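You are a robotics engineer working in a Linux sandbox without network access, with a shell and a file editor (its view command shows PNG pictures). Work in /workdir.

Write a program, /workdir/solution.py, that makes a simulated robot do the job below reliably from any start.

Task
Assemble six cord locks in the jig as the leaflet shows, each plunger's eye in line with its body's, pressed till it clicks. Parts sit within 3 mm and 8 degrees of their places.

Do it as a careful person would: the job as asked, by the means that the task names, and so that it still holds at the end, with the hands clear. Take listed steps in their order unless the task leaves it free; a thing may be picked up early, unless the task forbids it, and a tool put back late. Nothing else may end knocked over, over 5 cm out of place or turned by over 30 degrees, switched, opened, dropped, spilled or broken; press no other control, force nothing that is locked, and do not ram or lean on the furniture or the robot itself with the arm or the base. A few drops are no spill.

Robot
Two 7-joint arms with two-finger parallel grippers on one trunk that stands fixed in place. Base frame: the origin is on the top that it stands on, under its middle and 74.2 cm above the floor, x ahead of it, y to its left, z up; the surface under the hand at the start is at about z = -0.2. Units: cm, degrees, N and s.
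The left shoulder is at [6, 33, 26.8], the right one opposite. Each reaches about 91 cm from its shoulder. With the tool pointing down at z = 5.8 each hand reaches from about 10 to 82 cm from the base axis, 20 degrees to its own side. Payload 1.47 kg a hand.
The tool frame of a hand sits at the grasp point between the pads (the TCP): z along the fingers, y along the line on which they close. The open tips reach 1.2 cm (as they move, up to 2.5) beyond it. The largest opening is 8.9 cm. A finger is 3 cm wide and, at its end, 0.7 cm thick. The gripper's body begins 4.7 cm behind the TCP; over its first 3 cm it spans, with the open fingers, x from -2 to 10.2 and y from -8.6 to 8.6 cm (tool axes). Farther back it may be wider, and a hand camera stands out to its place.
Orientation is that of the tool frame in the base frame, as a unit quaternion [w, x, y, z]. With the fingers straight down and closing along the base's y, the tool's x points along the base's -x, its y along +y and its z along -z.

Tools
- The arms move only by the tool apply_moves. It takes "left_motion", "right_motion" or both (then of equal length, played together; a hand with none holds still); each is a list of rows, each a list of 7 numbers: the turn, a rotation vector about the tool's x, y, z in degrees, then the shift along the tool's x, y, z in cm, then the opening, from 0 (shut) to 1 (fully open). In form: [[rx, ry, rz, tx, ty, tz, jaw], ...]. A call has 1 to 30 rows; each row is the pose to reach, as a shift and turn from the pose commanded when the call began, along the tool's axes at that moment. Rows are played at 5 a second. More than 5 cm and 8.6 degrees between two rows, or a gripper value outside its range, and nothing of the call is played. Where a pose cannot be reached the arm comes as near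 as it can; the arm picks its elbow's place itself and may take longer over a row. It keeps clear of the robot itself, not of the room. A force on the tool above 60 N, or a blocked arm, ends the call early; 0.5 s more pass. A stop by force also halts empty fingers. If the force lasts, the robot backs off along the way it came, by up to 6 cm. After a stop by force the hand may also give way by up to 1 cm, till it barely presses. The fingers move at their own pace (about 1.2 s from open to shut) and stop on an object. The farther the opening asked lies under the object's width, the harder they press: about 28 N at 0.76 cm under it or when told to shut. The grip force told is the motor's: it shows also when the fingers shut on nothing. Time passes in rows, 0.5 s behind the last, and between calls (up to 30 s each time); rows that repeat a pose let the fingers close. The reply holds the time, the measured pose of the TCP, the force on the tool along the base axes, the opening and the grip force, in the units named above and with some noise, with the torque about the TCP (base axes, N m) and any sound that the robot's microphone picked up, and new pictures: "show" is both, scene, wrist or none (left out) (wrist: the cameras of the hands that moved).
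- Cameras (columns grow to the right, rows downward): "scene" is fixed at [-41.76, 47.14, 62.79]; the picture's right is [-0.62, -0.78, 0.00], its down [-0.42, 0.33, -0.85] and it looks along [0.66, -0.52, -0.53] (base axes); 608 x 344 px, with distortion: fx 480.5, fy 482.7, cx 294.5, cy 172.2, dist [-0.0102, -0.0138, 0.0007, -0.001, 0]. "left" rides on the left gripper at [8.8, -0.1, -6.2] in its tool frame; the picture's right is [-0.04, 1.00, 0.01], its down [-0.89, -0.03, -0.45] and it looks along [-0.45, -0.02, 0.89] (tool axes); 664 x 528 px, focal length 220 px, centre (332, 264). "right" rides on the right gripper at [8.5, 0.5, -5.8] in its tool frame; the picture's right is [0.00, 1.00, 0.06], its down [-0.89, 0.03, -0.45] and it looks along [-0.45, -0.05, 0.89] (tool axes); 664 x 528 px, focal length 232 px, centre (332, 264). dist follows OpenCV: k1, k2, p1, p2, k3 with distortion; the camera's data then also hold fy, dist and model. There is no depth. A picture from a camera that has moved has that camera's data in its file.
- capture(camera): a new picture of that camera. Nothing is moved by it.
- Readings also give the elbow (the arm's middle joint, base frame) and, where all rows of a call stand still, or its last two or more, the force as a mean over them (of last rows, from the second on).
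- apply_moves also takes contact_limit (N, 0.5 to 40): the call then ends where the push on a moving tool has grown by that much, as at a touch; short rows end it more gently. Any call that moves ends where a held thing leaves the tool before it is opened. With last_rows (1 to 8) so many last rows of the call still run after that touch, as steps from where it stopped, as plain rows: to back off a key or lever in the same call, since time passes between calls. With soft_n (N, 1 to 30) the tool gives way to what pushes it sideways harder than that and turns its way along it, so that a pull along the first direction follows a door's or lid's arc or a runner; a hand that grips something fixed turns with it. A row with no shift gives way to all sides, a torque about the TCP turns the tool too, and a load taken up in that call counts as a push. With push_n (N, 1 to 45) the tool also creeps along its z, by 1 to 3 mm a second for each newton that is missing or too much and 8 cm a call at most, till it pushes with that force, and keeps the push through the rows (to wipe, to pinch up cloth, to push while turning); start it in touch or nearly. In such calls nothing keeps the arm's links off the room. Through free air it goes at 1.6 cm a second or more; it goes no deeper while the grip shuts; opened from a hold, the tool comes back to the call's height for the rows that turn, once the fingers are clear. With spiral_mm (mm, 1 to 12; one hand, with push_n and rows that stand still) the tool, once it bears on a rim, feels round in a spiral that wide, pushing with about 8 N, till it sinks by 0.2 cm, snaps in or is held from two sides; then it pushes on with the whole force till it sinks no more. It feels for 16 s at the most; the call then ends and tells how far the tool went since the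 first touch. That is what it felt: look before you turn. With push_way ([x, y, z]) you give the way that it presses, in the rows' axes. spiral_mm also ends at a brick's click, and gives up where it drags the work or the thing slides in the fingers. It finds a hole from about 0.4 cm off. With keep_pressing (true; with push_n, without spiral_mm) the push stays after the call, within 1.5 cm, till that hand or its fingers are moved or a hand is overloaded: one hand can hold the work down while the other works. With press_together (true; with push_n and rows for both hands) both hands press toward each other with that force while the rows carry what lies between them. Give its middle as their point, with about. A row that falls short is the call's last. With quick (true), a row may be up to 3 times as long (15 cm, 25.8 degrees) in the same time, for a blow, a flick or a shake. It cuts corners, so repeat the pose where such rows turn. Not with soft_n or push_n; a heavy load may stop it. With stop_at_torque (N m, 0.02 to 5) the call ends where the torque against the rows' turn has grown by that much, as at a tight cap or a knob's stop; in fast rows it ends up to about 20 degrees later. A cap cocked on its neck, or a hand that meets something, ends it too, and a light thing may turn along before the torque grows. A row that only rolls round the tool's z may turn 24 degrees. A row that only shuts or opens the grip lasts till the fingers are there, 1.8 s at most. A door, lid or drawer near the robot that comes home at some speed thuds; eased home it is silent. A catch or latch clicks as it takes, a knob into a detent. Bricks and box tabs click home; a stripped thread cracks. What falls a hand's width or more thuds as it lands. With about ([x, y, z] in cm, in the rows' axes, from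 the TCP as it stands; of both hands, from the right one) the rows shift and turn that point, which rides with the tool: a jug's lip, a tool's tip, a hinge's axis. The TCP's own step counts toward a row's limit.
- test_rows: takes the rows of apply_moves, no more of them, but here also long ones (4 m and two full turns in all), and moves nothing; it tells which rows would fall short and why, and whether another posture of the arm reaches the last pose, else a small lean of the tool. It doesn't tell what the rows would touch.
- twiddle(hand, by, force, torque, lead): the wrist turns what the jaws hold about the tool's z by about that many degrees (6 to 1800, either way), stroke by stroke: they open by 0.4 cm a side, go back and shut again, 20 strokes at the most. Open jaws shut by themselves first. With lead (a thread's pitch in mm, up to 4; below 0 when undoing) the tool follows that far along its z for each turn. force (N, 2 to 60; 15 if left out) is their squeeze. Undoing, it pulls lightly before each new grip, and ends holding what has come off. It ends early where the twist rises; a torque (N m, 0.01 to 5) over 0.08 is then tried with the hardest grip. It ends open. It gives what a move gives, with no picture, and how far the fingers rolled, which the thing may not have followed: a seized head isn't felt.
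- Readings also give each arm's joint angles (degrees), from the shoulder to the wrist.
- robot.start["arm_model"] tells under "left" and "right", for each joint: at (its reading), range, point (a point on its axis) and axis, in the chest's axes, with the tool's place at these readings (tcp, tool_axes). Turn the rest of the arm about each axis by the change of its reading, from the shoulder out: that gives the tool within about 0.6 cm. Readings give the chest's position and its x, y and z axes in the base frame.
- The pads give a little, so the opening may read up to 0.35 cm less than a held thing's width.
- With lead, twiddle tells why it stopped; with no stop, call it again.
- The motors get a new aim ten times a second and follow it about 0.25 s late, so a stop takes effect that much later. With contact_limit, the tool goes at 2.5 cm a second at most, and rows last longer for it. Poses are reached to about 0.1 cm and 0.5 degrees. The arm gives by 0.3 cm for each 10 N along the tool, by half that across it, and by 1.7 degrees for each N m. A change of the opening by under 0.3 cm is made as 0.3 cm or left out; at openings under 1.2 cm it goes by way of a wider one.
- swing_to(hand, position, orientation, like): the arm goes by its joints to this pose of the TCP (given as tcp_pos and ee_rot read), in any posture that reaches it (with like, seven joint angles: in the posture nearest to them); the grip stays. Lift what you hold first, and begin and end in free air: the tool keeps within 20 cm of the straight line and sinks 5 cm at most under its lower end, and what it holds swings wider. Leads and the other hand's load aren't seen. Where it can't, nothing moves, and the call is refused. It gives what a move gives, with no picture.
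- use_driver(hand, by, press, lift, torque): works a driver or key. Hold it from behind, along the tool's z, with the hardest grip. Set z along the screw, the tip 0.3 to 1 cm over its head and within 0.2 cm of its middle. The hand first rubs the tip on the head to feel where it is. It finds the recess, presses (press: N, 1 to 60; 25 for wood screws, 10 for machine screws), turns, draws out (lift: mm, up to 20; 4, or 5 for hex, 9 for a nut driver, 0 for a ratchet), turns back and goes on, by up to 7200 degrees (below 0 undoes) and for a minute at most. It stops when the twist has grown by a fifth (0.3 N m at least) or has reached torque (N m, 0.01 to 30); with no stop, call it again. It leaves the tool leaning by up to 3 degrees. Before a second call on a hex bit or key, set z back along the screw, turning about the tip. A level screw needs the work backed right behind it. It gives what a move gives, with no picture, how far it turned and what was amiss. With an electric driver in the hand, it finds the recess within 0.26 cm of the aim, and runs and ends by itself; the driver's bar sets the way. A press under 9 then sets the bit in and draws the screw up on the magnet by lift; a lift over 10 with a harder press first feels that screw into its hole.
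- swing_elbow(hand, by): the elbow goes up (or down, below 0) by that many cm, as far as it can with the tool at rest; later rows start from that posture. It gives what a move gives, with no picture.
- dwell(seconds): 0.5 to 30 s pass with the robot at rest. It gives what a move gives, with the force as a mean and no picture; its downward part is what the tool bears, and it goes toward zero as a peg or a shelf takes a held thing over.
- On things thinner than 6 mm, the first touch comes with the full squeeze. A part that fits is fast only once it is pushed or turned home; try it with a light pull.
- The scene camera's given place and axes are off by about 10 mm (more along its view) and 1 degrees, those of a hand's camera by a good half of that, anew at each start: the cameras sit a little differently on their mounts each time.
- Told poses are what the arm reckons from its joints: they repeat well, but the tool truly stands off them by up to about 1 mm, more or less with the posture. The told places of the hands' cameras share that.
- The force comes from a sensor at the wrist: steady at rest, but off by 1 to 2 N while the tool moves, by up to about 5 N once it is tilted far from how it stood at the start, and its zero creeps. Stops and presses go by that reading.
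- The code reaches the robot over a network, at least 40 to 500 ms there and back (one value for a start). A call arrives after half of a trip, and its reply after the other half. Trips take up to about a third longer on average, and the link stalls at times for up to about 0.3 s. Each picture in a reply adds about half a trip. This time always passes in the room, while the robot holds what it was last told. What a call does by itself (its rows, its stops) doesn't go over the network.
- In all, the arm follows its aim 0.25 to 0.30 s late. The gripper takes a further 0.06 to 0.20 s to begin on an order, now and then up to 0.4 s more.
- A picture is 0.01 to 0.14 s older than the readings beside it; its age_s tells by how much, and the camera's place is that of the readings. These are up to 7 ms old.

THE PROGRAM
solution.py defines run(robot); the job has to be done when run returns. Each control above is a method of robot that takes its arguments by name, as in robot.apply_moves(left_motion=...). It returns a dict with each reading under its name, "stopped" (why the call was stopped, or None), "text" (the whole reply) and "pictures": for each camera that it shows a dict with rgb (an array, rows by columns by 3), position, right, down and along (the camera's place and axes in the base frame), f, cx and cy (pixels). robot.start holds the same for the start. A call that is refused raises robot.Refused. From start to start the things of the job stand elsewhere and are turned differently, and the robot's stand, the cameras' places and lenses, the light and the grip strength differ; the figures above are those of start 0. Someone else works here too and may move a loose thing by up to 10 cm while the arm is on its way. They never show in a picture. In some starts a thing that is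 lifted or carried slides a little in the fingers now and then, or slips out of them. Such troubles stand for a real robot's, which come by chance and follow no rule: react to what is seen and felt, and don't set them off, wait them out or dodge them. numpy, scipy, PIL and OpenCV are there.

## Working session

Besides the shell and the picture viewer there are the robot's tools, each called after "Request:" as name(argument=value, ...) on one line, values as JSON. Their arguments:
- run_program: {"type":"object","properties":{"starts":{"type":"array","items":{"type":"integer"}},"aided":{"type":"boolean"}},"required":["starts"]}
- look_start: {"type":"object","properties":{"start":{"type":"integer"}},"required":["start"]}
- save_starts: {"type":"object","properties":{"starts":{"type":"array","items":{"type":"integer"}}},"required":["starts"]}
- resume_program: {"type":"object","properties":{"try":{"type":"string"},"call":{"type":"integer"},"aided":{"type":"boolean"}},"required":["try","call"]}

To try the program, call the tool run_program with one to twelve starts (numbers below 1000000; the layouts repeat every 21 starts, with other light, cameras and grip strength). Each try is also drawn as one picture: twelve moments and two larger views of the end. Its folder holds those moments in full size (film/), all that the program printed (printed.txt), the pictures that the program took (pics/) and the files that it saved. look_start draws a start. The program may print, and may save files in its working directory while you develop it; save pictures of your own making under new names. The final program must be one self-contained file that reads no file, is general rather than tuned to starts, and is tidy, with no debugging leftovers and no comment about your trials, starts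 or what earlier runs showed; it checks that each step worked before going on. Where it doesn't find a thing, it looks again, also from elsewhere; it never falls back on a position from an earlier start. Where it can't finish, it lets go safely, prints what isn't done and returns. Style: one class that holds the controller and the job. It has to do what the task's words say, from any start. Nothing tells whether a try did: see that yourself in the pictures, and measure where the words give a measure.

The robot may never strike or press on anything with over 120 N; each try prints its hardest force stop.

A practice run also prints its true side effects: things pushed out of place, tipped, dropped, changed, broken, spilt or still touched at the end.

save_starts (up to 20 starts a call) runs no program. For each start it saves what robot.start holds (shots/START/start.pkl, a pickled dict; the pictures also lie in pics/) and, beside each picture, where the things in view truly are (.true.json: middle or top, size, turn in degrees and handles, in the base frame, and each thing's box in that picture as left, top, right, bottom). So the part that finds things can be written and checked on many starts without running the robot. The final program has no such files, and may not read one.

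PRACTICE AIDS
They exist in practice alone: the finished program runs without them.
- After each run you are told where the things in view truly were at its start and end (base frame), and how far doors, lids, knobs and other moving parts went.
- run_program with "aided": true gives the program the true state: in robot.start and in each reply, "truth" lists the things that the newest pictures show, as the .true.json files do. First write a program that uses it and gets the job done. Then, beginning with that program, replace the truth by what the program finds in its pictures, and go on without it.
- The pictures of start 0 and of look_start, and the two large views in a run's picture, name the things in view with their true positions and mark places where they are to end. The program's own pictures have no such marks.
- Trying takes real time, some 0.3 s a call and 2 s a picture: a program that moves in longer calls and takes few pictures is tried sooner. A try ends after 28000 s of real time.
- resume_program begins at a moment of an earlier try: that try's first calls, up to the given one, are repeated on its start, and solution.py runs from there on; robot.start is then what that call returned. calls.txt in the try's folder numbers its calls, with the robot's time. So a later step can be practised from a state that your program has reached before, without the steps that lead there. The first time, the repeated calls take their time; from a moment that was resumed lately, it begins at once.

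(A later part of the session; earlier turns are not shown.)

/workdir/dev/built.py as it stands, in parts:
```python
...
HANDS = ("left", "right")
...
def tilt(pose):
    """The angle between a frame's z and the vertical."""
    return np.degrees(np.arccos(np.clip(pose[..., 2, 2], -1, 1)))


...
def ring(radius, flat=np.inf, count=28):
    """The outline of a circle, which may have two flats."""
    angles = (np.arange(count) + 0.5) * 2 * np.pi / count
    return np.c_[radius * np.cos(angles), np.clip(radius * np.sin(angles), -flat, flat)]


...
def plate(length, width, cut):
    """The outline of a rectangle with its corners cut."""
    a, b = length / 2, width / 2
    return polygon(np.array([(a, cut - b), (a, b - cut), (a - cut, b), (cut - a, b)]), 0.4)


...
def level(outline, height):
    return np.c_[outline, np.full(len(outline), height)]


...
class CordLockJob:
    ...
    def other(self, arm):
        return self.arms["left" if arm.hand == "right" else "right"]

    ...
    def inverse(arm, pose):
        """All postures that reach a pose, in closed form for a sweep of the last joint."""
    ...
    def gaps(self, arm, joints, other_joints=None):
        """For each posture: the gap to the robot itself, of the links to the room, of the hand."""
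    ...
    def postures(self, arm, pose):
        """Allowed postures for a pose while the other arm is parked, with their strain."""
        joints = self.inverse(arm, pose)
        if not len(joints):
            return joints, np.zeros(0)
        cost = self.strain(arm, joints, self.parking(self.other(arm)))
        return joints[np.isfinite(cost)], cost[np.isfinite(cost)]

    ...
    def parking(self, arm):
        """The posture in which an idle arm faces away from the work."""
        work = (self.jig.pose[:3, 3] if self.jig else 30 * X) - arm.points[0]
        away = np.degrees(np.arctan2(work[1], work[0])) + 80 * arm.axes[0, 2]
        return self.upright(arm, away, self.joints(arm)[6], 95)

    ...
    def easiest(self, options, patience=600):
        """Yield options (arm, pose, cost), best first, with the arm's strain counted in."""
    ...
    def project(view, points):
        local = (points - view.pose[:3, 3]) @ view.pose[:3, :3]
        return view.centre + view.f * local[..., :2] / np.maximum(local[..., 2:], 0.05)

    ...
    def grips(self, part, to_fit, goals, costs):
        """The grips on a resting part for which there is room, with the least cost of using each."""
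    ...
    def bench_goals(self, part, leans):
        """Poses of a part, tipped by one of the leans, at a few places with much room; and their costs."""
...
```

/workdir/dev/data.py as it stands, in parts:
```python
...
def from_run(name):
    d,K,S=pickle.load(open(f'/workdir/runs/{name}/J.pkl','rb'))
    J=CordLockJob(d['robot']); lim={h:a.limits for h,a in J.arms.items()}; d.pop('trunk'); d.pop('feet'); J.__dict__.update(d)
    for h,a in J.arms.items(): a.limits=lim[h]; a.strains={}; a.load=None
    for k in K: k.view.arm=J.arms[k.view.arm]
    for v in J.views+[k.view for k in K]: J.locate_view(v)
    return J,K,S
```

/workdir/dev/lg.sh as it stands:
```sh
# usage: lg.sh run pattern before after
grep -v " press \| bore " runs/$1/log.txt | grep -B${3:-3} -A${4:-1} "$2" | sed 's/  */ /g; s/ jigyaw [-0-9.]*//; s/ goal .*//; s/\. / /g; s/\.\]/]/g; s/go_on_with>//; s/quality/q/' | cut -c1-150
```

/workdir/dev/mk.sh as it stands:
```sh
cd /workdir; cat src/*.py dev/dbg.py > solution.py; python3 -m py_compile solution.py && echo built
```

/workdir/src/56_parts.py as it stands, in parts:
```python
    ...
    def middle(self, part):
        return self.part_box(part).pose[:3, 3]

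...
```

```bash
cd /workdir; sh dev/mk.sh; cat src/20_kin.py; grep -h "spring \[ *10\. *-25\|spring \[ *9.9 *-25\|spring \[ *10.1 *-25" runs/0*_start12/log.txt runs/0*_start33/log.txt 2>/dev/null | cut -c1-170 | tail -12
```

```text
built

    # ------------------------------------------------------------ kinematics

    def describe_arm(self, hand):
        """The arm's geometry with all joints at zero, and its present state."""
        start = self.robot.start
        model, chest = start["arm_model"][hand], np.array(start["chest position"])
        tool = pose_of(chest + model["tcp"],
                       Rotation.from_matrix(np.transpose(model["tool_axes"])).as_matrix())
        arm = Record(hand=hand, limits=np.array(model["range"]), axes=unit(model["axis"]),
                     points=chest + model["point"], gap=start[hand + "_finger_gap"], load=None)
        arm.limits[5, 0] = 2  # the wrist is never bent through its straight position
        links = self.links(arm, -np.array(model["at"]))[1:]
        arm.axes = np.round(np.einsum("nij,nj->ni", links[:, :3, :3], arm.axes))
        arm.points = placed(links, arm.points[:, None])[:, 0]
        arm.tool = links[-1] @ tool
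        arm.aim = self.told_pose(arm)
        arm.mount = np.linalg.inv(arm.aim) @ self.told_camera(start["pictures"][hand])
        arm.errors, arm.strains = np.zeros(12), {}
        return arm

    def other(self, arm):
        return self.arms["left" if arm.hand == "right" else "right"]

    def joints(self, arm):
        return np.array(self.reply[arm.hand + "_joint angles"])

    def told_pose(self, arm):
        quaternion = np.roll(self.reply[arm.hand + "_ee_rot"], -1)
        return pose_of(self.reply[arm.hand + "_tcp_pos"], Rotation.from_quat(quaternion).as_matrix())

    @staticmethod
    def links(arm, joints):
        """How far the foot and each link have moved from where they are at zero."""
        frames = [np.broadcast_to(np.eye(4), joints.shape[:-1] + (4, 4))]
        for i in range(7):
            rotation = turn(arm.axes[i], joints[..., i])
            frames.append(frames[-1] @ pose_of(arm.points[i] - rotation @ arm.points[i], rotation))
        return np.stack(frames, -3)

    def forward(self, arm, joints):
        return self.links(arm, joints)[..., 7, :, :] @ arm.tool

    def sag(self, arm, joints, errors):
        """What takes a told pose to the true one, given the errors of the joint readings."""
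        return (self.forward(arm, joints + np.r_[errors[6:], 0])
                @ np.linalg.inv(self.forward(arm, joints)))

    def tool_pose(self, arm):
        return self.sag(arm, self.joints(arm), arm.errors) @ self.told_pose(arm)

    def follow(self, arm, joints, pose):
        """The joints that reach a nearby pose with the least change; None if there are none."""
        for _ in range(30):
            links = self.links(arm, joints)[1:]
            tool = links[-1] @ arm.tool
            error = np.r_[(pose[:3, 3] - tool[:3, 3]) / 30,
                          np.radians(turn_vector(pose[:3, :3] @ tool[:3, :3].T))]
            if np.abs(error).max() < 1e-3:
                return joints
            axes = np.einsum("nij,nj->ni", links[:, :3, :3], arm.axes)
            levers = tool[:3, 3] - placed(links, arm.points[:, None])[:, 0]
            rates = np.c_[np.cross(axes, levers) / 30, axes]
            step = np.degrees(rates @ np.linalg.solve(rates.T @ rates + 1e-4 * np.eye(6), error))
            joints = joints + step * min(1, 12 / np.abs(step).max())
        return None

    @staticmethod
    def inverse(arm, pose):
        """All postures that reach a pose, in closed form for a sweep of the last joint."""
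        shoulder, elbow, wrist = arm.points[[0, 3, 4]]
        sense, upper, fore = arm.axes[0, 2], elbow - shoulder, wrist - elbow
        last = np.arange(-172.0, 173.0, 4.0)
        hand = pose[:3, :3] @ arm.tool[:3, :3].T @ turn(Z, -sense * last)
        span = pose[:3, 3] - hand @ (arm.tool[:3, 3] - wrist) - shoulder
        cosine = ((np.sum(span ** 2, 1) - upper @ upper - fore @ fore)
                  / (2 * np.linalg.norm(upper) * np.linalg.norm(fore)))
        bend = np.degrees(np.arccos(np.clip(cosine, -1, 1))) + angle_about(Y, fore, upper)
        bent = turn(Y, bend)
        folded, line = unit(upper + bent @ fore), unit(span)
        side = unit(np.cross(Z, line))
        aligned = (np.stack([line, side, np.cross(line, side)], -1)
                   @ np.stack([folded, Y + 0 * folded, np.cross(folded, Y)], -2))
        fifth, sixth = aligned @ bent @ Z, hand @ Y
        along5, along6 = np.sum(fifth * line, 1), np.sum(sixth * line, 1)
        square = -along5 * along6 / np.sqrt((1 - along5 ** 2) * (1 - along6 ** 2) + 1e-12)
        valid = (np.abs(cosine) < 0.97) & (np.abs(square) < 1)
        found = []
        for sign in (1, -1):
            swivel = (angle_about(line, fifth, sixth)
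                      + sign * np.degrees(np.arccos(np.clip(square, -1, 1))))
            r = turn(line, swivel) @ aligned
            w = np.swapaxes(r @ bent, 1, 2) @ hand
            for lean in (1, -1):
                angles = np.degrees([
                    sense * np.arctan2(lean * r[:, 1, 2], lean * r[:, 0, 2]),
                    lean * np.arccos(np.clip(r[:, 2, 2], -1, 1)),
                    sense * np.arctan2(lean * r[:, 2, 1], -lean * r[:, 2, 0]), np.radians(bend),
                    sense * np.arctan2(-w[:, 0, 1], w[:, 1, 1]),
                    np.arctan2(-w[:, 2, 0], w[:, 2, 2]), np.radians(last)])
                found.append(angles.T[valid])
        found = np.concatenate(found)
        return found[np.all((found > arm.limits[:, 0] + 3) & (found < arm.limits[:, 1] - 3), 1)]

    @staticmethod
    def tip_reach(gap):
        return np.interp(gap, *TIP_REACH)

    def finger_points(self, gap):
        """Points over the last 3 cm of both fingers, in the tool frame."""
        blade = itertools.product(np.linspace(-1.5, 1.5, 7), (0, 0.7), (0, 0.6, 1.2, 2, 3))
        rib = itertools.product((-0.8, 0, 0.8), (1.35,), (1.2, 2, 3))
        one = np.array([*blade, *rib]) * [1, 1, -1] + [0, gap / 2, self.tip_reach(gap)]
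        return np.r_[one, one * [1, -1, 1]]

    def hand_balls(self, arm, gap, fingers=True):
        """Balls that cover the gripper and its camera, with or without the finger ends."""
        one = [[0, 4.2, -7.1, 1.3], [0, 2.7, -5.9, 1.2], [0, 1.1, -4.6, 1.6]]
        if fingers:
            one += [[x, 0.5, z, 0.9] for x in (-0.9, 0.9) for z in (-0.6, -1.9, -3.2)]
        one = np.array(one) + [0, gap / 2, self.tip_reach(gap), 0]
        camera = np.r_[arm.mount[:3, 3] - 1.8 * arm.mount[:3, 2], 2.6]
        balls = np.r_[PALM_BALLS, [camera], one, one * [1, -1, 1, 1]]
        if fingers and arm.load:
            balls = np.r_[balls, [np.r_[arm.load.middle, 1.4]]]
        return balls

    def hand_gap(self, arm, pose, gap, solids, fingers=True):
        balls = self.hand_balls(arm, gap, fingers)
        return clearance(placed(pose, balls[:, :3]), balls[:, 3], solids)

    def arm_balls(self, arm, joints):
        """Middles and radii of the balls on the arm, followed by those on its hand."""
        links, hand = self.links(arm, joints), self.hand_balls(arm, arm.gap)
        middles = placed(links[..., ARM_BALLS[:, 0].astype(int), :, :],
                         (ARM_BALLS[:, 1:4] * [1, arm.axes[0, 2], 1] + arm.points[0])[:, None])[..., 0, :]
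        return (np.concatenate([middles, placed(links[..., 7, :, :] @ arm.tool, hand[:, :3])], -2),
                np.r_[ARM_BALLS[:, 4], hand[:, 3]])

    def gaps(self, arm, joints, other_joints=None):
        """For each posture: the gap to the robot itself, of the links to the room, of the hand."""
        middles, radii = self.arm_balls(arm, joints)
        other, count = self.other(arm), len(ARM_BALLS)
        theirs, their_radii = self.arm_balls(
            other, self.joints(other) if other_joints is None else other_joints)

        def between(mine, far, far_radii):
            apart = np.linalg.norm(middles[:, mine, None] - far[..., None, :, :], axis=-1)
            return (apart - radii[mine, None] - far_radii).min((1, 2))

        own = np.min([between(slice(16, None), middles[:, :10], radii[:10]) - 1.8,
                      between(slice(count + 1, None), middles[:, 10:18], radii[10:18]) + 1.5,
                      between(slice(5, None), theirs, their_radii) - 2.8,
                      clearance(middles[:, 5:], radii[5:], self.trunk)], axis=0)
        room = self.furniture() + self.fences
        return (own, clearance(middles[:, 5:count], radii[5:count], room),
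                clearance(middles[:, count:], radii[count:], room + self.feet + self.part_boxes()))

    @staticmethod
    def margins(arm, joints):
        return np.minimum(joints - arm.limits[:, 0], arm.limits[:, 1] - joints)

    def strain(self, arm, joints, other_joints=None):
        """How awkward each posture is; infinite where it is not allowed."""
        own, room, _ = self.gaps(arm, joints, other_joints)
        margin, wanted = self.margins(arm, joints), np.array([60, 30, 60, 12, 40, 30, 30])
        elbow = placed(self.links(arm, joints)[:, 3], arm.points[3:4])[:, 0]
        cost = (4 * np.sum(np.maximum(0, 1 - margin / wanted) ** 2, 1)
                + ((57 - elbow[:, 2]) / 20) ** 2 + np.sum((joints[:, [2, 4]] / 150) ** 2, 1)
                + (np.maximum(0, 4 - own) / 2) ** 2 + 3 * np.maximum(0, 0.6 - own)
                + (np.maximum(0, 7 - room) / 3) ** 2)
        allowed = (own > -1) & (room > 2.5) & (margin.min(1) > 2.5) & (elbow[:, 2] > 26)
        return np.where(allowed, cost, np.inf)

    def postures(self, arm, pose):
        """Allowed postures for a pose while the other arm is parked, with their strain."""
        joints = self.inverse(arm, pose)
        if not len(joints):
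            return joints, np.zeros(0)
        cost = self.strain(arm, joints, self.parking(self.other(arm)))
        return joints[np.isfinite(cost)], cost[np.isfinite(cost)]

    def least_strain(self, arm, pose):
        key = tuple(np.round(pose[:3] * [20, 20, 20, 1]).flat)
        if key not in arm.strains:
            arm.strains[key] = self.postures(arm, pose)[1].min(initial=np.inf)
        failures = sum(failed is arm and np.abs((pose - there) * [8, 8, 8, 1]).max() < 3
                       for failed, there in self.setbacks)
        return arm.strains[key] + 3 * failures

    @staticmethod
    def upright(arm, heading, last, bend=130):
        """A compact posture with the tool high up and pointing down."""
        return np.array([arm.axes[0, 2] * heading, -40, 0, bend, 0, 220 - bend, last], float)

    def parking(self, arm):
        """The posture in which an idle arm faces away from the work."""
        work = (self.jig.pose[:3, 3] if self.jig else 30 * X) - arm.points[0]
        away = np.degrees(np.arctan2(work[1], work[0])) + 80 * arm.axes[0, 2]
        return self.upright(arm, away, self.joints(arm)[6], 95)
#436 960s inspect steel spring [ 10.  -25.7  -0.3] err [ 0.03  0.01 -0.04] tilt 0/0 dyaw -67.0 jigyaw -11.1 quality=1.0 spot=0.2
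#454 995s inspect steel spring [ 10.1 -25.7  -0.3] err [ 0.05  0.03 -0.04] tilt 0/0 dyaw -67.0 jigyaw -11.1 quality=1.0 spot=0.19
#472 1030s inspect steel spring [ 10.  -25.7  -0.3] err [ 0.02  0.02 -0.04] tilt 0/0 dyaw -67.0 jigyaw -11.1 quality=1.0 spot=0.21
#532 1154s inspect steel spring [ 10.  -25.7  -0.3] err [ 0.04 -0.01 -0.04] tilt 0/0 dyaw -67.0 jigyaw -11.1 quality=1.0 spot=0.23
#550 1189s inspect steel spring [ 10.  -25.7  -0.3] err [ 0.02  0.01 -0.04] tilt 0/0 dyaw -67.0 jigyaw -11.1 quality=1.0 spot=0.19
#568 1222s inspect steel spring [ 10.  -25.7  -0.3] err [ 0.04 -0.   -0.04] tilt 0/0 dyaw -67.0 jigyaw -11.1 quality=1.0 spot=0.21
#586 1256s inspect steel spring [ 10.  -25.7  -0.3] err [ 0.02  0.01 -0.04] tilt 0/0 dyaw -67.0 jigyaw -11.1 quality=1.0 spot=0.2
#592 1275s inspect steel spring [ 10.  -25.7  -0.3] err [ 0.03 -0.01 -0.04] tilt 0/0 dyaw -67.0 jigyaw -11.1 quality=1.0 spot=0.2
#610 1311s inspect steel spring [ 10.  -25.7  -0.3] err [ 0.02 -0.01 -0.04] tilt 0/0 dyaw -67.0 jigyaw -11.1 quality=1.0 spot=0.21
#391 894s inspect steel spring [ 10.  -25.7  -0.4] err [ 0.04 -0.01 -0.06] tilt 0/0 dyaw -67.0 jigyaw -11.1 quality=1.0 spot=1.0
#391 894s plan steel spring [ 10.  -25.7  -0.4] left cost 12.5 lean 15/15 camz -0.3 open 0.9 load [-0.93  0.    3.29] goal [ 21.21 -11.24   1.65] 
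#394 905s hover steel spring [ 10.  -25.7  -0.4] err [ 0.04 -0.01 -0.06] tilt 0/0 dyaw -67.0 jigyaw -11.1 quality=1.0 moved=0.09
```

View /workdir/runs/045_start25212/film.png

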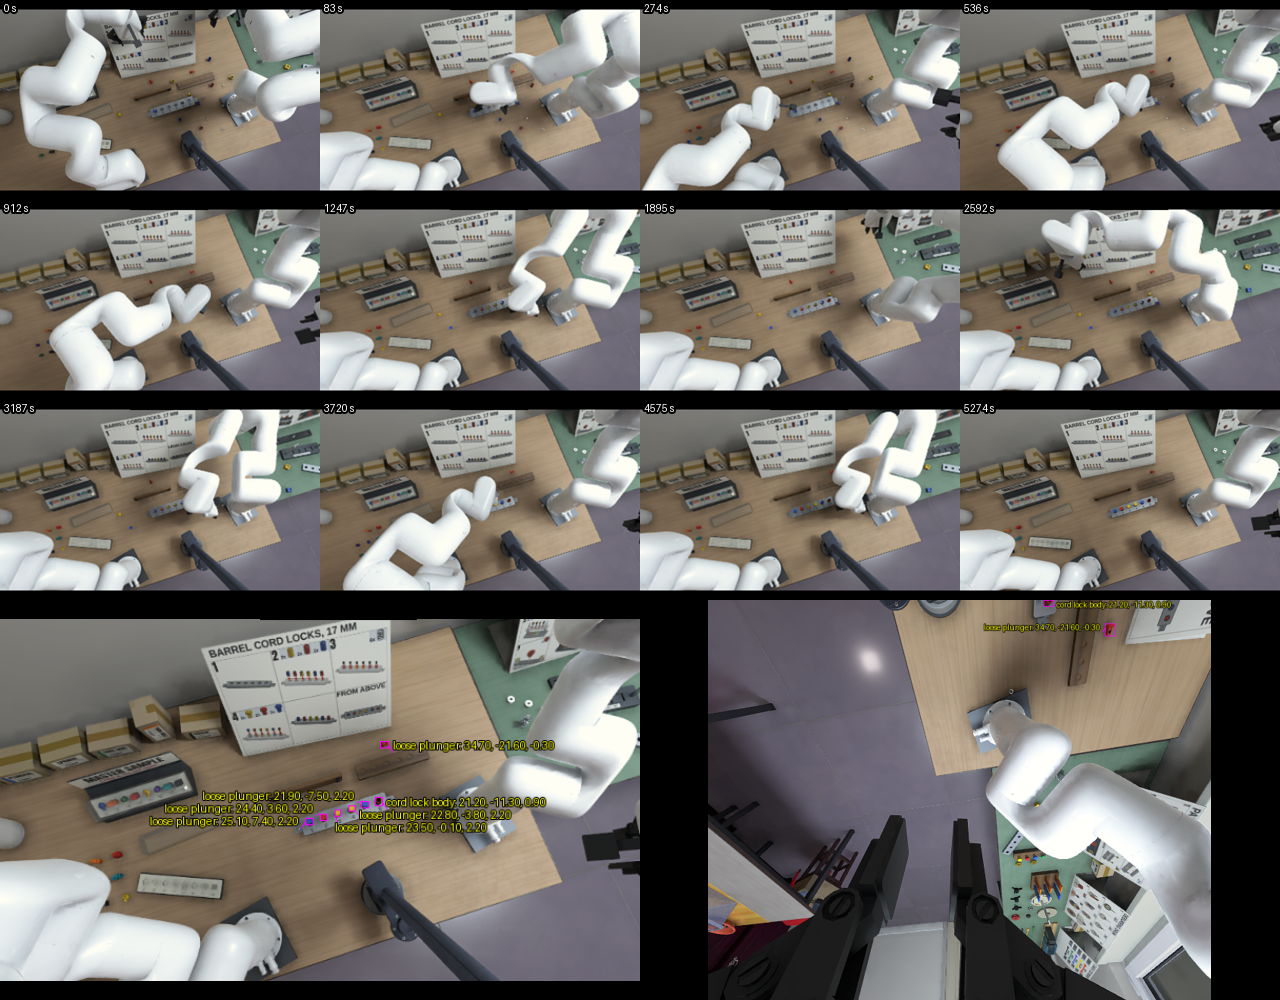

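Request:
run_program(starts=[25212,15754,17858], aided=true)

```text
start 25212: the program ran to its end; ended at 5155 s after 2122 calls; force stops 0; side effects: none; picture: runs/046_start25212/film.png
truly, at the start (base frame, cm): cord lock body middle [14.8, -1.9, 0.3], turned -102.0 degrees; small spring middle [25.5, -8.5, -0.3], turned -170.0 degrees; cord lock body middle [5.5, -9.3, 0.3], turned 14.0 degrees; cord lock body middle [34.9, -9.2, 0.3], turned -177.0 degrees; cord lock body middle [20.9, -38.3, 0.3], turned 154.0 degrees; cord lock body middle [36.2, -33.7, 0.3], turned -63.0 degrees; cord lock body middle [22.5, -26.8, 0.3], turned -35.0 degrees; loose plunger middle [17.4, -15.2, -0.3], turned 86.0 degrees; loose plunger middle [34.7, -21.6, -0.3], turned 167.0 degrees; loose plunger middle [24.0, -13.8, -0.3], turned 123.0 degrees; loose plunger middle [33.4, 25.2, -0.3], turned -30.0 degrees; loose plunger middle [25.2, 7.7, 0.6], turned -27.0 degrees; loose plunger middle [41.2, 1.5, -0.3], turned -88.0 degrees; leaflet middle [54.1, -8.6, 12.4], turned -107.0 degrees; plunger rack middle [34.1, 3.9, 1.2], turned -102.0 degrees; stock box middle [64.6, 19.4, 2.0], turned -111.0 degrees
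truly, at the end (base frame, cm): cord lock body middle [25.1, 7.4, 0.9], turned -102.0 degrees; cord lock body middle [24.3, 3.7, 0.9], turned 78.0 degrees; cord lock body middle [22.8, -3.8, 0.9], turned 78.0 degrees; small spring middle [10.0, -25.7, -0.3], turned 67.0 degrees; cord lock body middle [23.5, -0.1, 0.9], turned 78.0 degrees; cord lock body middle [22.0, -7.5, 0.9], turned -102.0 degrees; cord lock body middle [21.2, -11.3, 0.9], turned 77.0 degrees; loose plunger middle [22.0, -7.5, 2.2], turned -103.0 degrees; loose plunger middle [34.7, -21.6, -0.3], turned 167.0 degrees; loose plunger middle [22.8, -3.8, 2.2], turned -102.0 degrees; loose plunger middle [23.5, -0.1, 2.2], turned -100.0 degrees; loose plunger middle [25.1, 7.4, 2.2], turned 79.0 degrees; loose plunger middle [24.3, 3.7, 2.2], turned -101.0 degrees
cpu 762 clicked 5 refused 0 / 237 mishaps 33

start 15754: the program ran to its end; ended at 2542 s after 1010 calls; force stops 0; side effects: none; picture: runs/046_start15754/film.png
truly, at the start (base frame, cm): cord lock body middle [17.4, -50.7, 0.8], turned -41.0 degrees; small spring middle [24.7, -31.1, 0.2], turned -77.0 degrees; cord lock body middle [38.1, -47.6, 0.8], turned -109.0 degrees; small spring middle [47.8, -31.0, 0.2], turned -163.0 degrees; cord lock body middle [16.7, -31.5, 0.8], turned 54.0 degrees; cord lock body middle [25.9, -53.6, 0.8], turned -5.0 degrees; cord lock body middle [45.1, -56.8, 0.8], turned -118.0 degrees; small spring middle [35.7, -34.5, 0.2], turned 150.0 degrees; cord lock body middle [48.0, -48.8, 0.8], turned -125.0 degrees; small spring middle [38.0, -58.9, 0.2], turned 125.0 degrees; loose plunger middle [35.6, -1.3, 0.2], turned -32.0 degrees; loose plunger middle [15.9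, -26.1, 0.2], turned 29.0 degrees; loose plunger middle [24.4, -16.6, 0.2], turned -109.0 degrees; loose plunger middle [44.4, -11.9, 0.2], turned 79.0 degrees; loose plunger middle [16.0, -10.4, 0.2], turned 38.0 degrees; loose plunger middle [23.0, -51.8, 0.2], turned -160.0 degrees
truly, at the end (base frame, cm): cord lock body middle [28.4, -18.2, 1.3], turned 98.0 degrees; cord lock body middle [31.1, -36.0, 1.3], turned 99.0 degrees; cord lock body middle [30.0, -28.9, 1.3], turned 97.0 degrees; cord lock body middle [29.5, -25.3, 1.3], turned 99.0 degrees; cord lock body middle [30.6, -32.4, 1.3], turned 99.0 degrees; cord lock body middle [28.9, -21.7, 1.3], turned -82.0 degrees; loose plunger middle [30.6, -32.4, 2.6], turned -81.0 degrees; loose plunger middle [31.1, -36.0, 2.6], turned -81.0 degrees; loose plunger middle [30.0, -28.9, 2.6], turned -81.0 degrees; loose plunger middle [29.5, -25.3, 2.6], turned -81.0 degrees; loose plunger middle [28.4, -18.2, 2.6], turned -80.0 degrees; loose plunger middle [28.9, -21.7, 2.6], turned -81.0 degrees
cpu 300 clicked 6 refused 2 / 72 mishaps 7

start 17858: the program ran to its end; ended at 1630 s after 739 calls; force stops 0; side effects: none; picture: runs/046_start17858/film.png
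truly, at the start (base frame, cm): cord lock body middle [25.0, -22.5, 1.0], turned -94.0 degrees; small spring middle [31.8, 7.7, 0.3], turned 129.0 degrees; cord lock body middle [46.0, 4.5, 1.0], turned 116.0 degrees; small spring middle [27.2, -33.3, 0.3], turned 99.0 degrees; cord lock body middle [41.7, -9.3, 1.0], turned -50.0 degrees; small spring middle [30.0, -21.8, 0.3], turned 36.0 degrees; cord lock body middle [27.9, -24.8, 1.0], turned -131.0 degrees; small spring middle [41.0, 1.4, 0.3], turned -107.0 degrees; cord lock body middle [7.8, -20.6, 1.0], turned -173.0 degrees; small spring middle [36.8, -29.7, 0.3], turned 135.0 degrees; cord lock body middle [21.9, 3.7, 1.0], turned -115.0 degrees; small spring middle [17.9, -24.4, 0.3], turned -16.0 degrees; loose plunger middle [18.7, 1.4, 0.4], turned -103.0 degrees; loose plunger middle [14.8, -4.0, 0.4], turned -175.0 degrees; loose plunger middle [18.7, 10.9, 0.4], turned -26.0 degrees; loose plunger middle [45.5, 17.2, 0.4], turned -27.0 degrees
truly, at the end (base frame, cm): cord lock body middle [28.3, 15.1, 1.7], turned 85.0 degrees; cord lock body middle [28.0, 11.1, 1.7], turned -95.0 degrees; cord lock body middle [27.7, 7.0, 1.7], turned 86.0 degrees; cord lock body middle [27.3, 2.9, 1.7], turned 85.0 degrees; cord lock body middle [27.0, -1.1, 1.7], turned -95.0 degrees; cord lock body middle [26.7, -5.1, 1.7], turned -94.0 degrees; loose plunger middle [28.3, 15.1, 3.0], turned 86.0 degrees; loose plunger middle [28.0, 11.1, 3.0], turned 85.0 degrees; loose plunger middle [27.7, 7.0, 3.0], turned -95.0 degrees; loose plunger middle [27.3, 2.9, 3.0], turned -94.0 degrees; loose plunger middle [27.0, -1.1, 3.0], turned -92.0 degrees; loose plunger middle [26.7, -5.1, 3.0], turned -94.0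 degrees
cpu 187 clicked 6 refused 0 / 55 mishaps 1
```

```bash
cd /workdir && sh dev/lg.sh 046_start25212 "no free way" 1 1 | grep -v "^--\|Mishap" | head -24; echo; sh dev/lg.sh 046_start15754 "Mishap" 2 1 | grep -v "^--" | head -40; echo; sh dev/lg.sh 046_start17858 "Mishap" 1 0
```

```text
#410 short right [ 10 -25 6] [ 0.2 0.3 -0.6] [ 0 -0 -0] [-46 96 97 168 -60 117 54] gaps [0.9 1.4 2.1]
#410 at fit_part>pick_up>hover
#453 short right [ 10 -25 6] [ 0.5 0.6 -1.3] [ 0 -0 0] [-48 84 101 168 -56 107 48] gaps [1.4 8.1 2.7]
#453 at fit_part>pick_up>hover
#494 short right [ 10 -25 6] [ 0.5 0.5 -1.2] [ 0 -0 -0] [-48 84 101 168 -56 107 48] gaps [1.4 8.1 2.6]
#494 at fit_part>pick_up>hover
#572 short right [ 10 -25 6] [ 0.5 0.5 -1.2] [-0 0 -0] [-48 84 101 168 -56 107 48] gaps [1.4 8 2.7]
#572 at fit_part>pick_up>hover
#619 short right [ 10 -25 6] [ 0.5 0.6 -1.3] [ 0 0 -0] [-48 84 101 168 -56 107 48] gaps [1.4 8 2.7]
#619 at fit_part>pick_up>hover
#665 short right [ 10 -25 6] [ 0.2 0.3 -0.6] [ 0 -0 -0] [-46 96 97 168 -60 117 54] gaps [0.9 1.5 2.2]
#665 at fit_part>pick_up>hover
#913 short right [ 10 -25 6] [ 0.3 0.3 -0.7] [-0 -0 -0] [-46 96 97 168 -60 117 54] gaps [0.9 1.5 2.2]
#913 at fit_part>pick_up>hover
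#1042 short right [ 10 -25 6] [ 0.4 0.6 -1.3] [-0 0 -0] [-48 84 101 168 -56 107 48] gaps [1.4 8.1 2.6]
#1042 at fit_part>pick_up>hover
#1089 short right [ 10 -25 6] [ 0.5 0.6 -1.3] [ 0 -0 0] [-48 84 101 168 -56 107 48] gaps [1.4 7.9 2.7]
#1089 at fit_part>pick_up>hover
#1751 short right [ 10 -25 6] [ 0.5 0.6 -1.2] [ 0 0 -0] [-48 86 100 168 -57 109 49] gaps [1.4 6.9 2.7]
#1751 at fit_part>pick_up>hover
#1789 short right [ 10 -25 6] [ 0.2 0.3 -0.7] [-0 0 -0] [-46 96 97 168 -60 117 54] gaps [0.9 1.5 2.1]
#1790 at fit_part>pick_up>hover
#1829 short right [ 10 -25 6] [ 0.3 0.3 -0.6] [-0 0 0] [-46 96 97 168 -60 117 54] gaps [0.9 1.5 2.2]
#1830 at fit_part>pick_up>hover

#166 short right [ 17 -31 5] [-0.7 0 -1.7] [-0 0 -0] [ 23 -35 12 176 -6 66 -20] gaps [ 1.8 21.6 2.4]
#167 short right [ 17 -31 4] [-1.6 0 -3.3] [-0 0 -0] [ 23 -35 12 176 -6 66 -20] gaps [ 1.8 21.6 2.4]
Mishap: the fingers met something on their way down
#167 at fit_part>pick_up>take_hold
#215 short right [ 17 -32 5] [-0.4 -0.1 -1 ] [ 0 -0 0] [ 6 -30 -14 174 1 64 15] gaps [ 2.1 20.7 1.7]
#216 short right [ 17 -32 4] [-1.3 -0.1 -2.6] [ 0 -0 0] [ 6 -30 -14 174 1 64 15] gaps [ 2 20.7 1.6]
Mishap: the fingers met something on their way down
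#216 at fit_part>pick_up>take_hold
#242 short right [ 17 -31 5] [ 1.2 -0.3 -1.5] [ 1 -0 -1] [-26 -31 69 165 11 72 147] gaps [ 1.3 16.7 2.6]
#243 short right [ 17 -31 4] [ 2.5 -0.3 -2.8] [ 1 -0 -1] [-26 -31 69 165 11 72 147] gaps [ 1.3 16.8 2.6]
Mishap: the fingers met something on their way down
#243 at fit_part>pick_up>take_hold
#396 1040s hover steel spring [ 24.7 -31.2 0.1] err [ 0.02 -0.05 -0.07] tilt 0/0 dyaw 77.0 q=1.0 moved=0.04
#401 !! apply_moves stopped in row 3 (left hand): the held thing left the tool; the commanded pose is now the measured one None
Mishap: the part slipped out of the fingers
#401 at fit_part>insert>hover>travel>play>arrived>arrived
#424 1114s inspect steel spring [ 30.3 -47.1 0.1] err [ 3.26 2.69 -0.07] tilt 0/0 dyaw 60.0 q=0.0 spot=0.0
Mishap: the spring is not where it was
#424 at fit_part>inspect
#819 2101s inspect blue plunger [35.6 -1.3 0.1] err [ 0.03 0.02 -0.06] tilt 81/81 dyaw 0.1 q=0.57 spot=1.0
#819 2101s plan blue plunger [35.6 -1.3 0.1] right cost 5.9 lean 45/36 camz 0.7 open 0.9 load [-0.11 -0 3.43]
Mishap: the arm found no free way
#819 at fit_part>pick_up>hover
#929 short right [ 17 -28 6] [ 0.6 0.8 -0.8] [ 3 0 -2] [ 54 -55 -101 163 -24 73 -123] gaps [ 1.3 13.6 3.1]
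#931 short right [ 17 -28 6] [ 0.6 0.8 -0.8] [ 3 -0 -2] [ 53 -55 -101 163 -24 73 -123] gaps [ 1.3 13.7 3.1]
Mishap: the arm found no free way
#931 at fit_part>pick_up>hover

#168 410s hover red body [ 27.9 -24.8 1 ] err [5.68 4.39 0.02] tilt 0/0 dyaw 3.5 q=0.04 moved=0.02
Mishap: the body is not where it was
```

```bash
cd /workdir && grep "spring \[ *10" runs/046_start25212/log.txt | grep -v inspect | sed 's/  */ /g; s/ load.*//; s/steel spring \[.*\] //' | head -30 | cut -d' ' -f3- | tr '\n' '|'; grep "inspect steel" runs/046_start25212/log.txt | grep -v "\[ *10\." | tail -7 | cut -c1-60; cat dev/mock.py; cat dev/t43.py; cat > dev/t62.py <<'E'
exec(open('/workdir/dev/data.py').read())
np.set_printoptions(precision=1, suppress=True, linewidth=200,legacy='1.25')
J,K,S=from_run('046_start25212'); J.setbacks=[]
k=[k for k in K if k.tag=='inspect' and k.kind=='spring' and abs(k.pose[1,3]+25.7)<.5][0]
p=Record(kind='spring',colour='steel',pose=k.pose,nest=None); J.parts=k.parts+[p]
goals,costs=J.bench_goals(p,[0]); G=J.grips(p,False,goals,costs)
for h in HANDS:
    g=[x for x in G if x.arm.hand==h]; print(h,len(g))
    for x in itertools.islice(J.easiest(g,3000),0,40,8):
        q,c=J.postures(x.arm,x.pose); q=q[c.argmin()]
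        print(round(x.cost,1),round(c.min(),1),'lean',round(180-tilt(x.pose)),q.round(),np.ravel(J.gaps(x.arm,q[None],J.parking(J.other(x.arm)))))
E
python3 dev/t62.py
```

```text
plan right cost 13.8 lean 30/30 camz -0.5 open 0.9|plan right cost 17.0 lean 30/30 camz -0.5 open 0.9|plan right cost 19.9 lean 30/30 camz -0.5 open 0.9|plan right cost 22.9 lean 30/30 camz -0.5 open 0.9|plan right cost 25.9 lean 30/30 camz -0.5 open 0.9|plan right cost 28.8 lean 30/30 camz -0.5 open 0.9|plan right cost 31.8 lean 30/30 camz -0.5 open 0.9|plan right cost 34.9 lean 30/30 camz -0.5 open 0.9|plan right cost 37.9 lean 30/30 camz -0.5 open 0.9|plan right cost 40.2 lean 30/30 camz -0.5 open 0.9|plan right cost 43.9 lean 30/30 camz -0.5 open 0.9|plan right cost 46.9 lean 30/30 camz -0.5 open 0.9|plan right cost 50.0 lean 30/30 camz -0.5 open 0.9|plan right cost 53.0 lean 30/30 camz -0.5 open 0.9|plan right cost 56.1 lean 30/30 camz -0.5 open 0.9|plan right cost 59.0 lean 30/30 camz -0.5 open 0.9|#1485 3614s inspect steel spring [ 20.1 -15.3  -0.1]  qualit
#1506 3658s inspect steel spring [ 19.8 -11.    1. ] err [ 9
#1531 3709s inspect steel spring [ 19.2 -10.7   1. ]  qualit
#1599 3890s inspect steel spring [48.9 31.8 -0.5]  quality=1
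#1661 4040s inspect steel spring [22.4  4.2  1. ] err [12.36
#1679 4074s inspect steel spring [21.6  0.6  1. ] err [11.56
#1790 4340s inspect steel spring [  8.2 -28.1   0.7]  qualit
exec(open('/workdir/dev/data.py').read())
np.set_printoptions(precision=1, suppress=True, linewidth=200, legacy='1.25')
class Mock:
    class Refused(Exception): pass
    def __init__(s,J): s.J=J; s.start=J.robot.start; s.n=0; s.log=[]; s.low=99
    def state(s,a,q):
        J=s.J; r=dict(J.reply); T=J.forward(a,q); h=a.hand
        r.update({h+'_joint angles':q,h+'_tcp_pos':T[:3,3],h+'_ee_rot':np.roll(Rotation.from_matrix(T[:3,:3]).as_quat(),1),h+'_finger_gap':a.gap+.5,'stopped':None}); s.n+=1
        return r
    def apply_moves(s,**k):
        J=s.J; h=[x for x in HANDS if x+'_motion' in k][0]; a=J.arms[h]; q=J.joints(a)
        for row in k[h+'_motion']:
            n=J.follow(a,q,a.aim@small_pose(np.r_[row[3:6],row[:3]]))
            if n is None or np.any(n<a.limits[:,0]-[0,0,0,0,0,60,0]) or np.any(n>a.limits[:,1]): s.log.append('limit'); break
            g=J.gaps(a,np.array([n,q])); s.low=min(s.low,g[1][0])
            if g[0][0]<min(-1.0,g[0][1]): s.log.append('short'); break
            q=n
        return s.state(a,q)
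    def swing_to(s,hand,position,like,orientation):
        J=s.J; a=J.arms[hand]
        if J.gaps(a,np.linspace(J.joints(a),like,30))[0].min()<1: s.log.append('refused'); raise s.Refused('no way')
        s.log.append('swing'); return s.state(a,np.array(like))
def mocked(s):
    J=stocked(s); J.robot=Mock(J); J.setbacks=[]; J.tried=[]
    J.look=lambda a: Record(pose=a.aim@a.mount)
    for a in J.arms.values():
        a.errors=a.errors*0; a.load=None; q=J.parking(a); q[6]=0; J.reply=J.robot.state(a,q); a.aim=J.told_pose(a)
    return J
def carry(J,p,nest):
    st='view'; plan=None
    try:
        n=len(J.views_of(p))
        if n<2: return f'{n} views',plan
        st='plan'; plan=J.plan_next_move(p,nest) or J.plan_setting_aside(p,None)
        if not plan: return 'no plan',plan
        a=plan.arm; g=plan.grip; a.gap=g.opening; st='hover'; J.hover(a,g.pose)
        st='down'
        if not J.slide(a,g.pose,1): J.setbacks.append((a,g.pose)); return st,plan
        a.gap=g.width-.6; J.reply=J.robot.state(a,J.joints(a)); a.load=Record(middle=placed(np.linalg.inv(g.hold),SHAPES[p.kind].middle[None])[0]); J.forget(p)
        J.slide(a,raised(a.aim,HOVER),1); st='carry'; J.hover(a,plan.pose); a.load=None; J.parts.append(p)
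        st='exam'
        if not J.look_at(J.nest_pose(nest)[:3,3]+2.3*Z,12): return st,plan
    except RuntimeError as e:
        for a in J.arms.values():
            if a.load: a.load=None; J.parts.append(p)
        return st,plan
    return None,plan
exec(open('/workdir/dev/mock.py').read())
def one(i):
    rng=np.random.default_rng(i); s=[12,16,20,0][i%4]; J=mocked(s); out=[]; t0=time.time(); N=0
    while N<6:
        c=np.array([[6,33],[6,-33],[0,0]])[rng.integers(3)]; d=rng.uniform(6,13); an=rng.uniform(-100,100)
        pl=np.r_[c,J.table]+d*turn(Z,an)@X
        if abs(pl[1])>40 or clearance((pl+Z)[None],1.1,J.trunk+J.feet+J.part_boxes()+J.furniture()[1:])<0: continue
        N+=1; kind,lean=[('spring',0),('body',0),('plunger',81)][rng.integers(3)]
        p=Record(kind=kind,colour='red',nest=None,pose=J.resting(kind,turn(Z,rng.uniform(0,360))@turn(X,lean),pl)); J.parts.append(p); J.fence_in()
        res=[]; J.robot.log=[]
        for _ in range(4):
            r,plan=carry(J,p,J.nests[3])
            res.append(f"{r or 'ok'}"+(f':{plan.arm.hand[0]}{plan.cost:.0f}' if plan else ''))
            if not r or r=='no plan': break
        if len(res)>1 or r: print(i,N,kind,pl[:2],res,{k:J.robot.log.count(k) for k in set(J.robot.log)},flush=True)
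        J.forget(p)
    print(i,'time',round(time.time()-t0))
each(one,list(map(int,sys.argv[1:])) or range(8))
left 14
right 14
13.4 7.9 lean 30 [-52.  53.  98. 173. -56.  77.  36.] [-0.1 16.1 -0.1]
```

```bash
cd /workdir && cat >> dev/t62.py <<'E'
print(J.table,J.scale)
for x in [x for x in G if x.arm.hand=='left']:
    q=J.inverse(x.arm,x.pose); g=np.array(J.gaps(x.arm,q,J.parking(J.other(x.arm)))) if len(q) else np.zeros((3,1))
    print(round(x.cost,1),'z',x.pose[:3,2],'x',x.pose[:3,0],len(q),g[:,g[0].argmax()])
ims=[]
for kk in [kk for kk in K if kk.call==k.call]:
    v=kk.view; c=J.project(v,J.middle(p)+[-1,-2,0]); im=cv2.resize(v.rgb,None,fx=2.5,fy=2.5,interpolation=cv2.INTER_CUBIC); im=(255*(im/255)**.7).astype('u1')
    o=J.arms['right'].points[0]*[1,1,0]
    for P,col in ((level(ring(6.3,count=90),0)+o,(0,255,0)),(level(ring(6.3,count=90),2)+o,(255,0,0)),(level(plate(17.2,13.1,0.01),0)+o-.55*X,(0,0,255))):
        for u in J.project(v,P): cv2.circle(im,tuple(np.int32(np.clip(u*2.5+.75,-9999,9999))),1,col,-1)
    ims.append(cv2.getRectSubPix(im,(480,480),tuple(map(float,c*2.5))))
cv2.imwrite('/tmp/a.png',np.hstack(ims)[...,::-1])
E
python3 dev/t62.py
```

```text
left 14
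right 14
13.4 7.9 lean 30 [-52.  53.  98. 173. -56.  77.  36.] [-0.1 16.1 -0.1]
-0.9905541659073214 1.0068988886203865
8.0 z [-0.2 -0.7 -0.7] x [-0.2 -0.7  0.7] 80 [-2.4 13.9 -0.1]
8.1 z [-0.2 -0.8 -0.5] x [-0.1 -0.5  0.9] 80 [-1.   9.2 -0.1]
7.3 z [-0.2 -0.8 -0.5] x [-0.1 -0.5  0.9] 83 [-1.3  9.7 -0.1]
7.3 z [-0.  -0.9 -0.5] x [-0.  -0.5  0.9] 71 [-1.3 10.1 -0.1]
6.6 z [-0.  -0.9 -0.5] x [-0.  -0.5  0.9] 74 [-1.6 10.4 -0.2]
7.6 z [-0.  -0.9 -0.5] x [-0.  -0.5  0.9] 73 [-1.6 10.6 -0.1]
8.2 z [ 0.2 -0.8 -0.5] x [ 0.1 -0.5  0.9] 76 [-1.8  9.9 -0.1]
8.5 z [ 0.2 -0.8 -0.5] x [ 0.1 -0.5  0.9] 80 [-1.8 10.6 -0.3]
5.5 z [-0.1 -0.5 -0.9] x [ 0.2  0.8 -0.5] 24 [-1.1 16.6 -0.1]
5.7 z [-0.1 -0.2 -1. ] x [ 0.2  0.9 -0.3] 41 [-1.2 14.3 -0.1]
5.9 z [-0.  -0.5 -0.9] x [ 0.   0.9 -0.5] 31 [-1.4 14.3 -0.1]
4.5 z [-0.  -0.3 -1. ] x [ 0.   1.  -0.3] 42 [-1.8 13.6 -0.2]
4.6 z [-0.  -0.3 -1. ] x [ 0.   1.  -0.3] 46 [-1.2 13.7 -0.1]
5.8 z [ 0.1 -0.3 -1. ] x [-0.2  0.9 -0.3] 39 [-1.2 13.7 -0.1]
```

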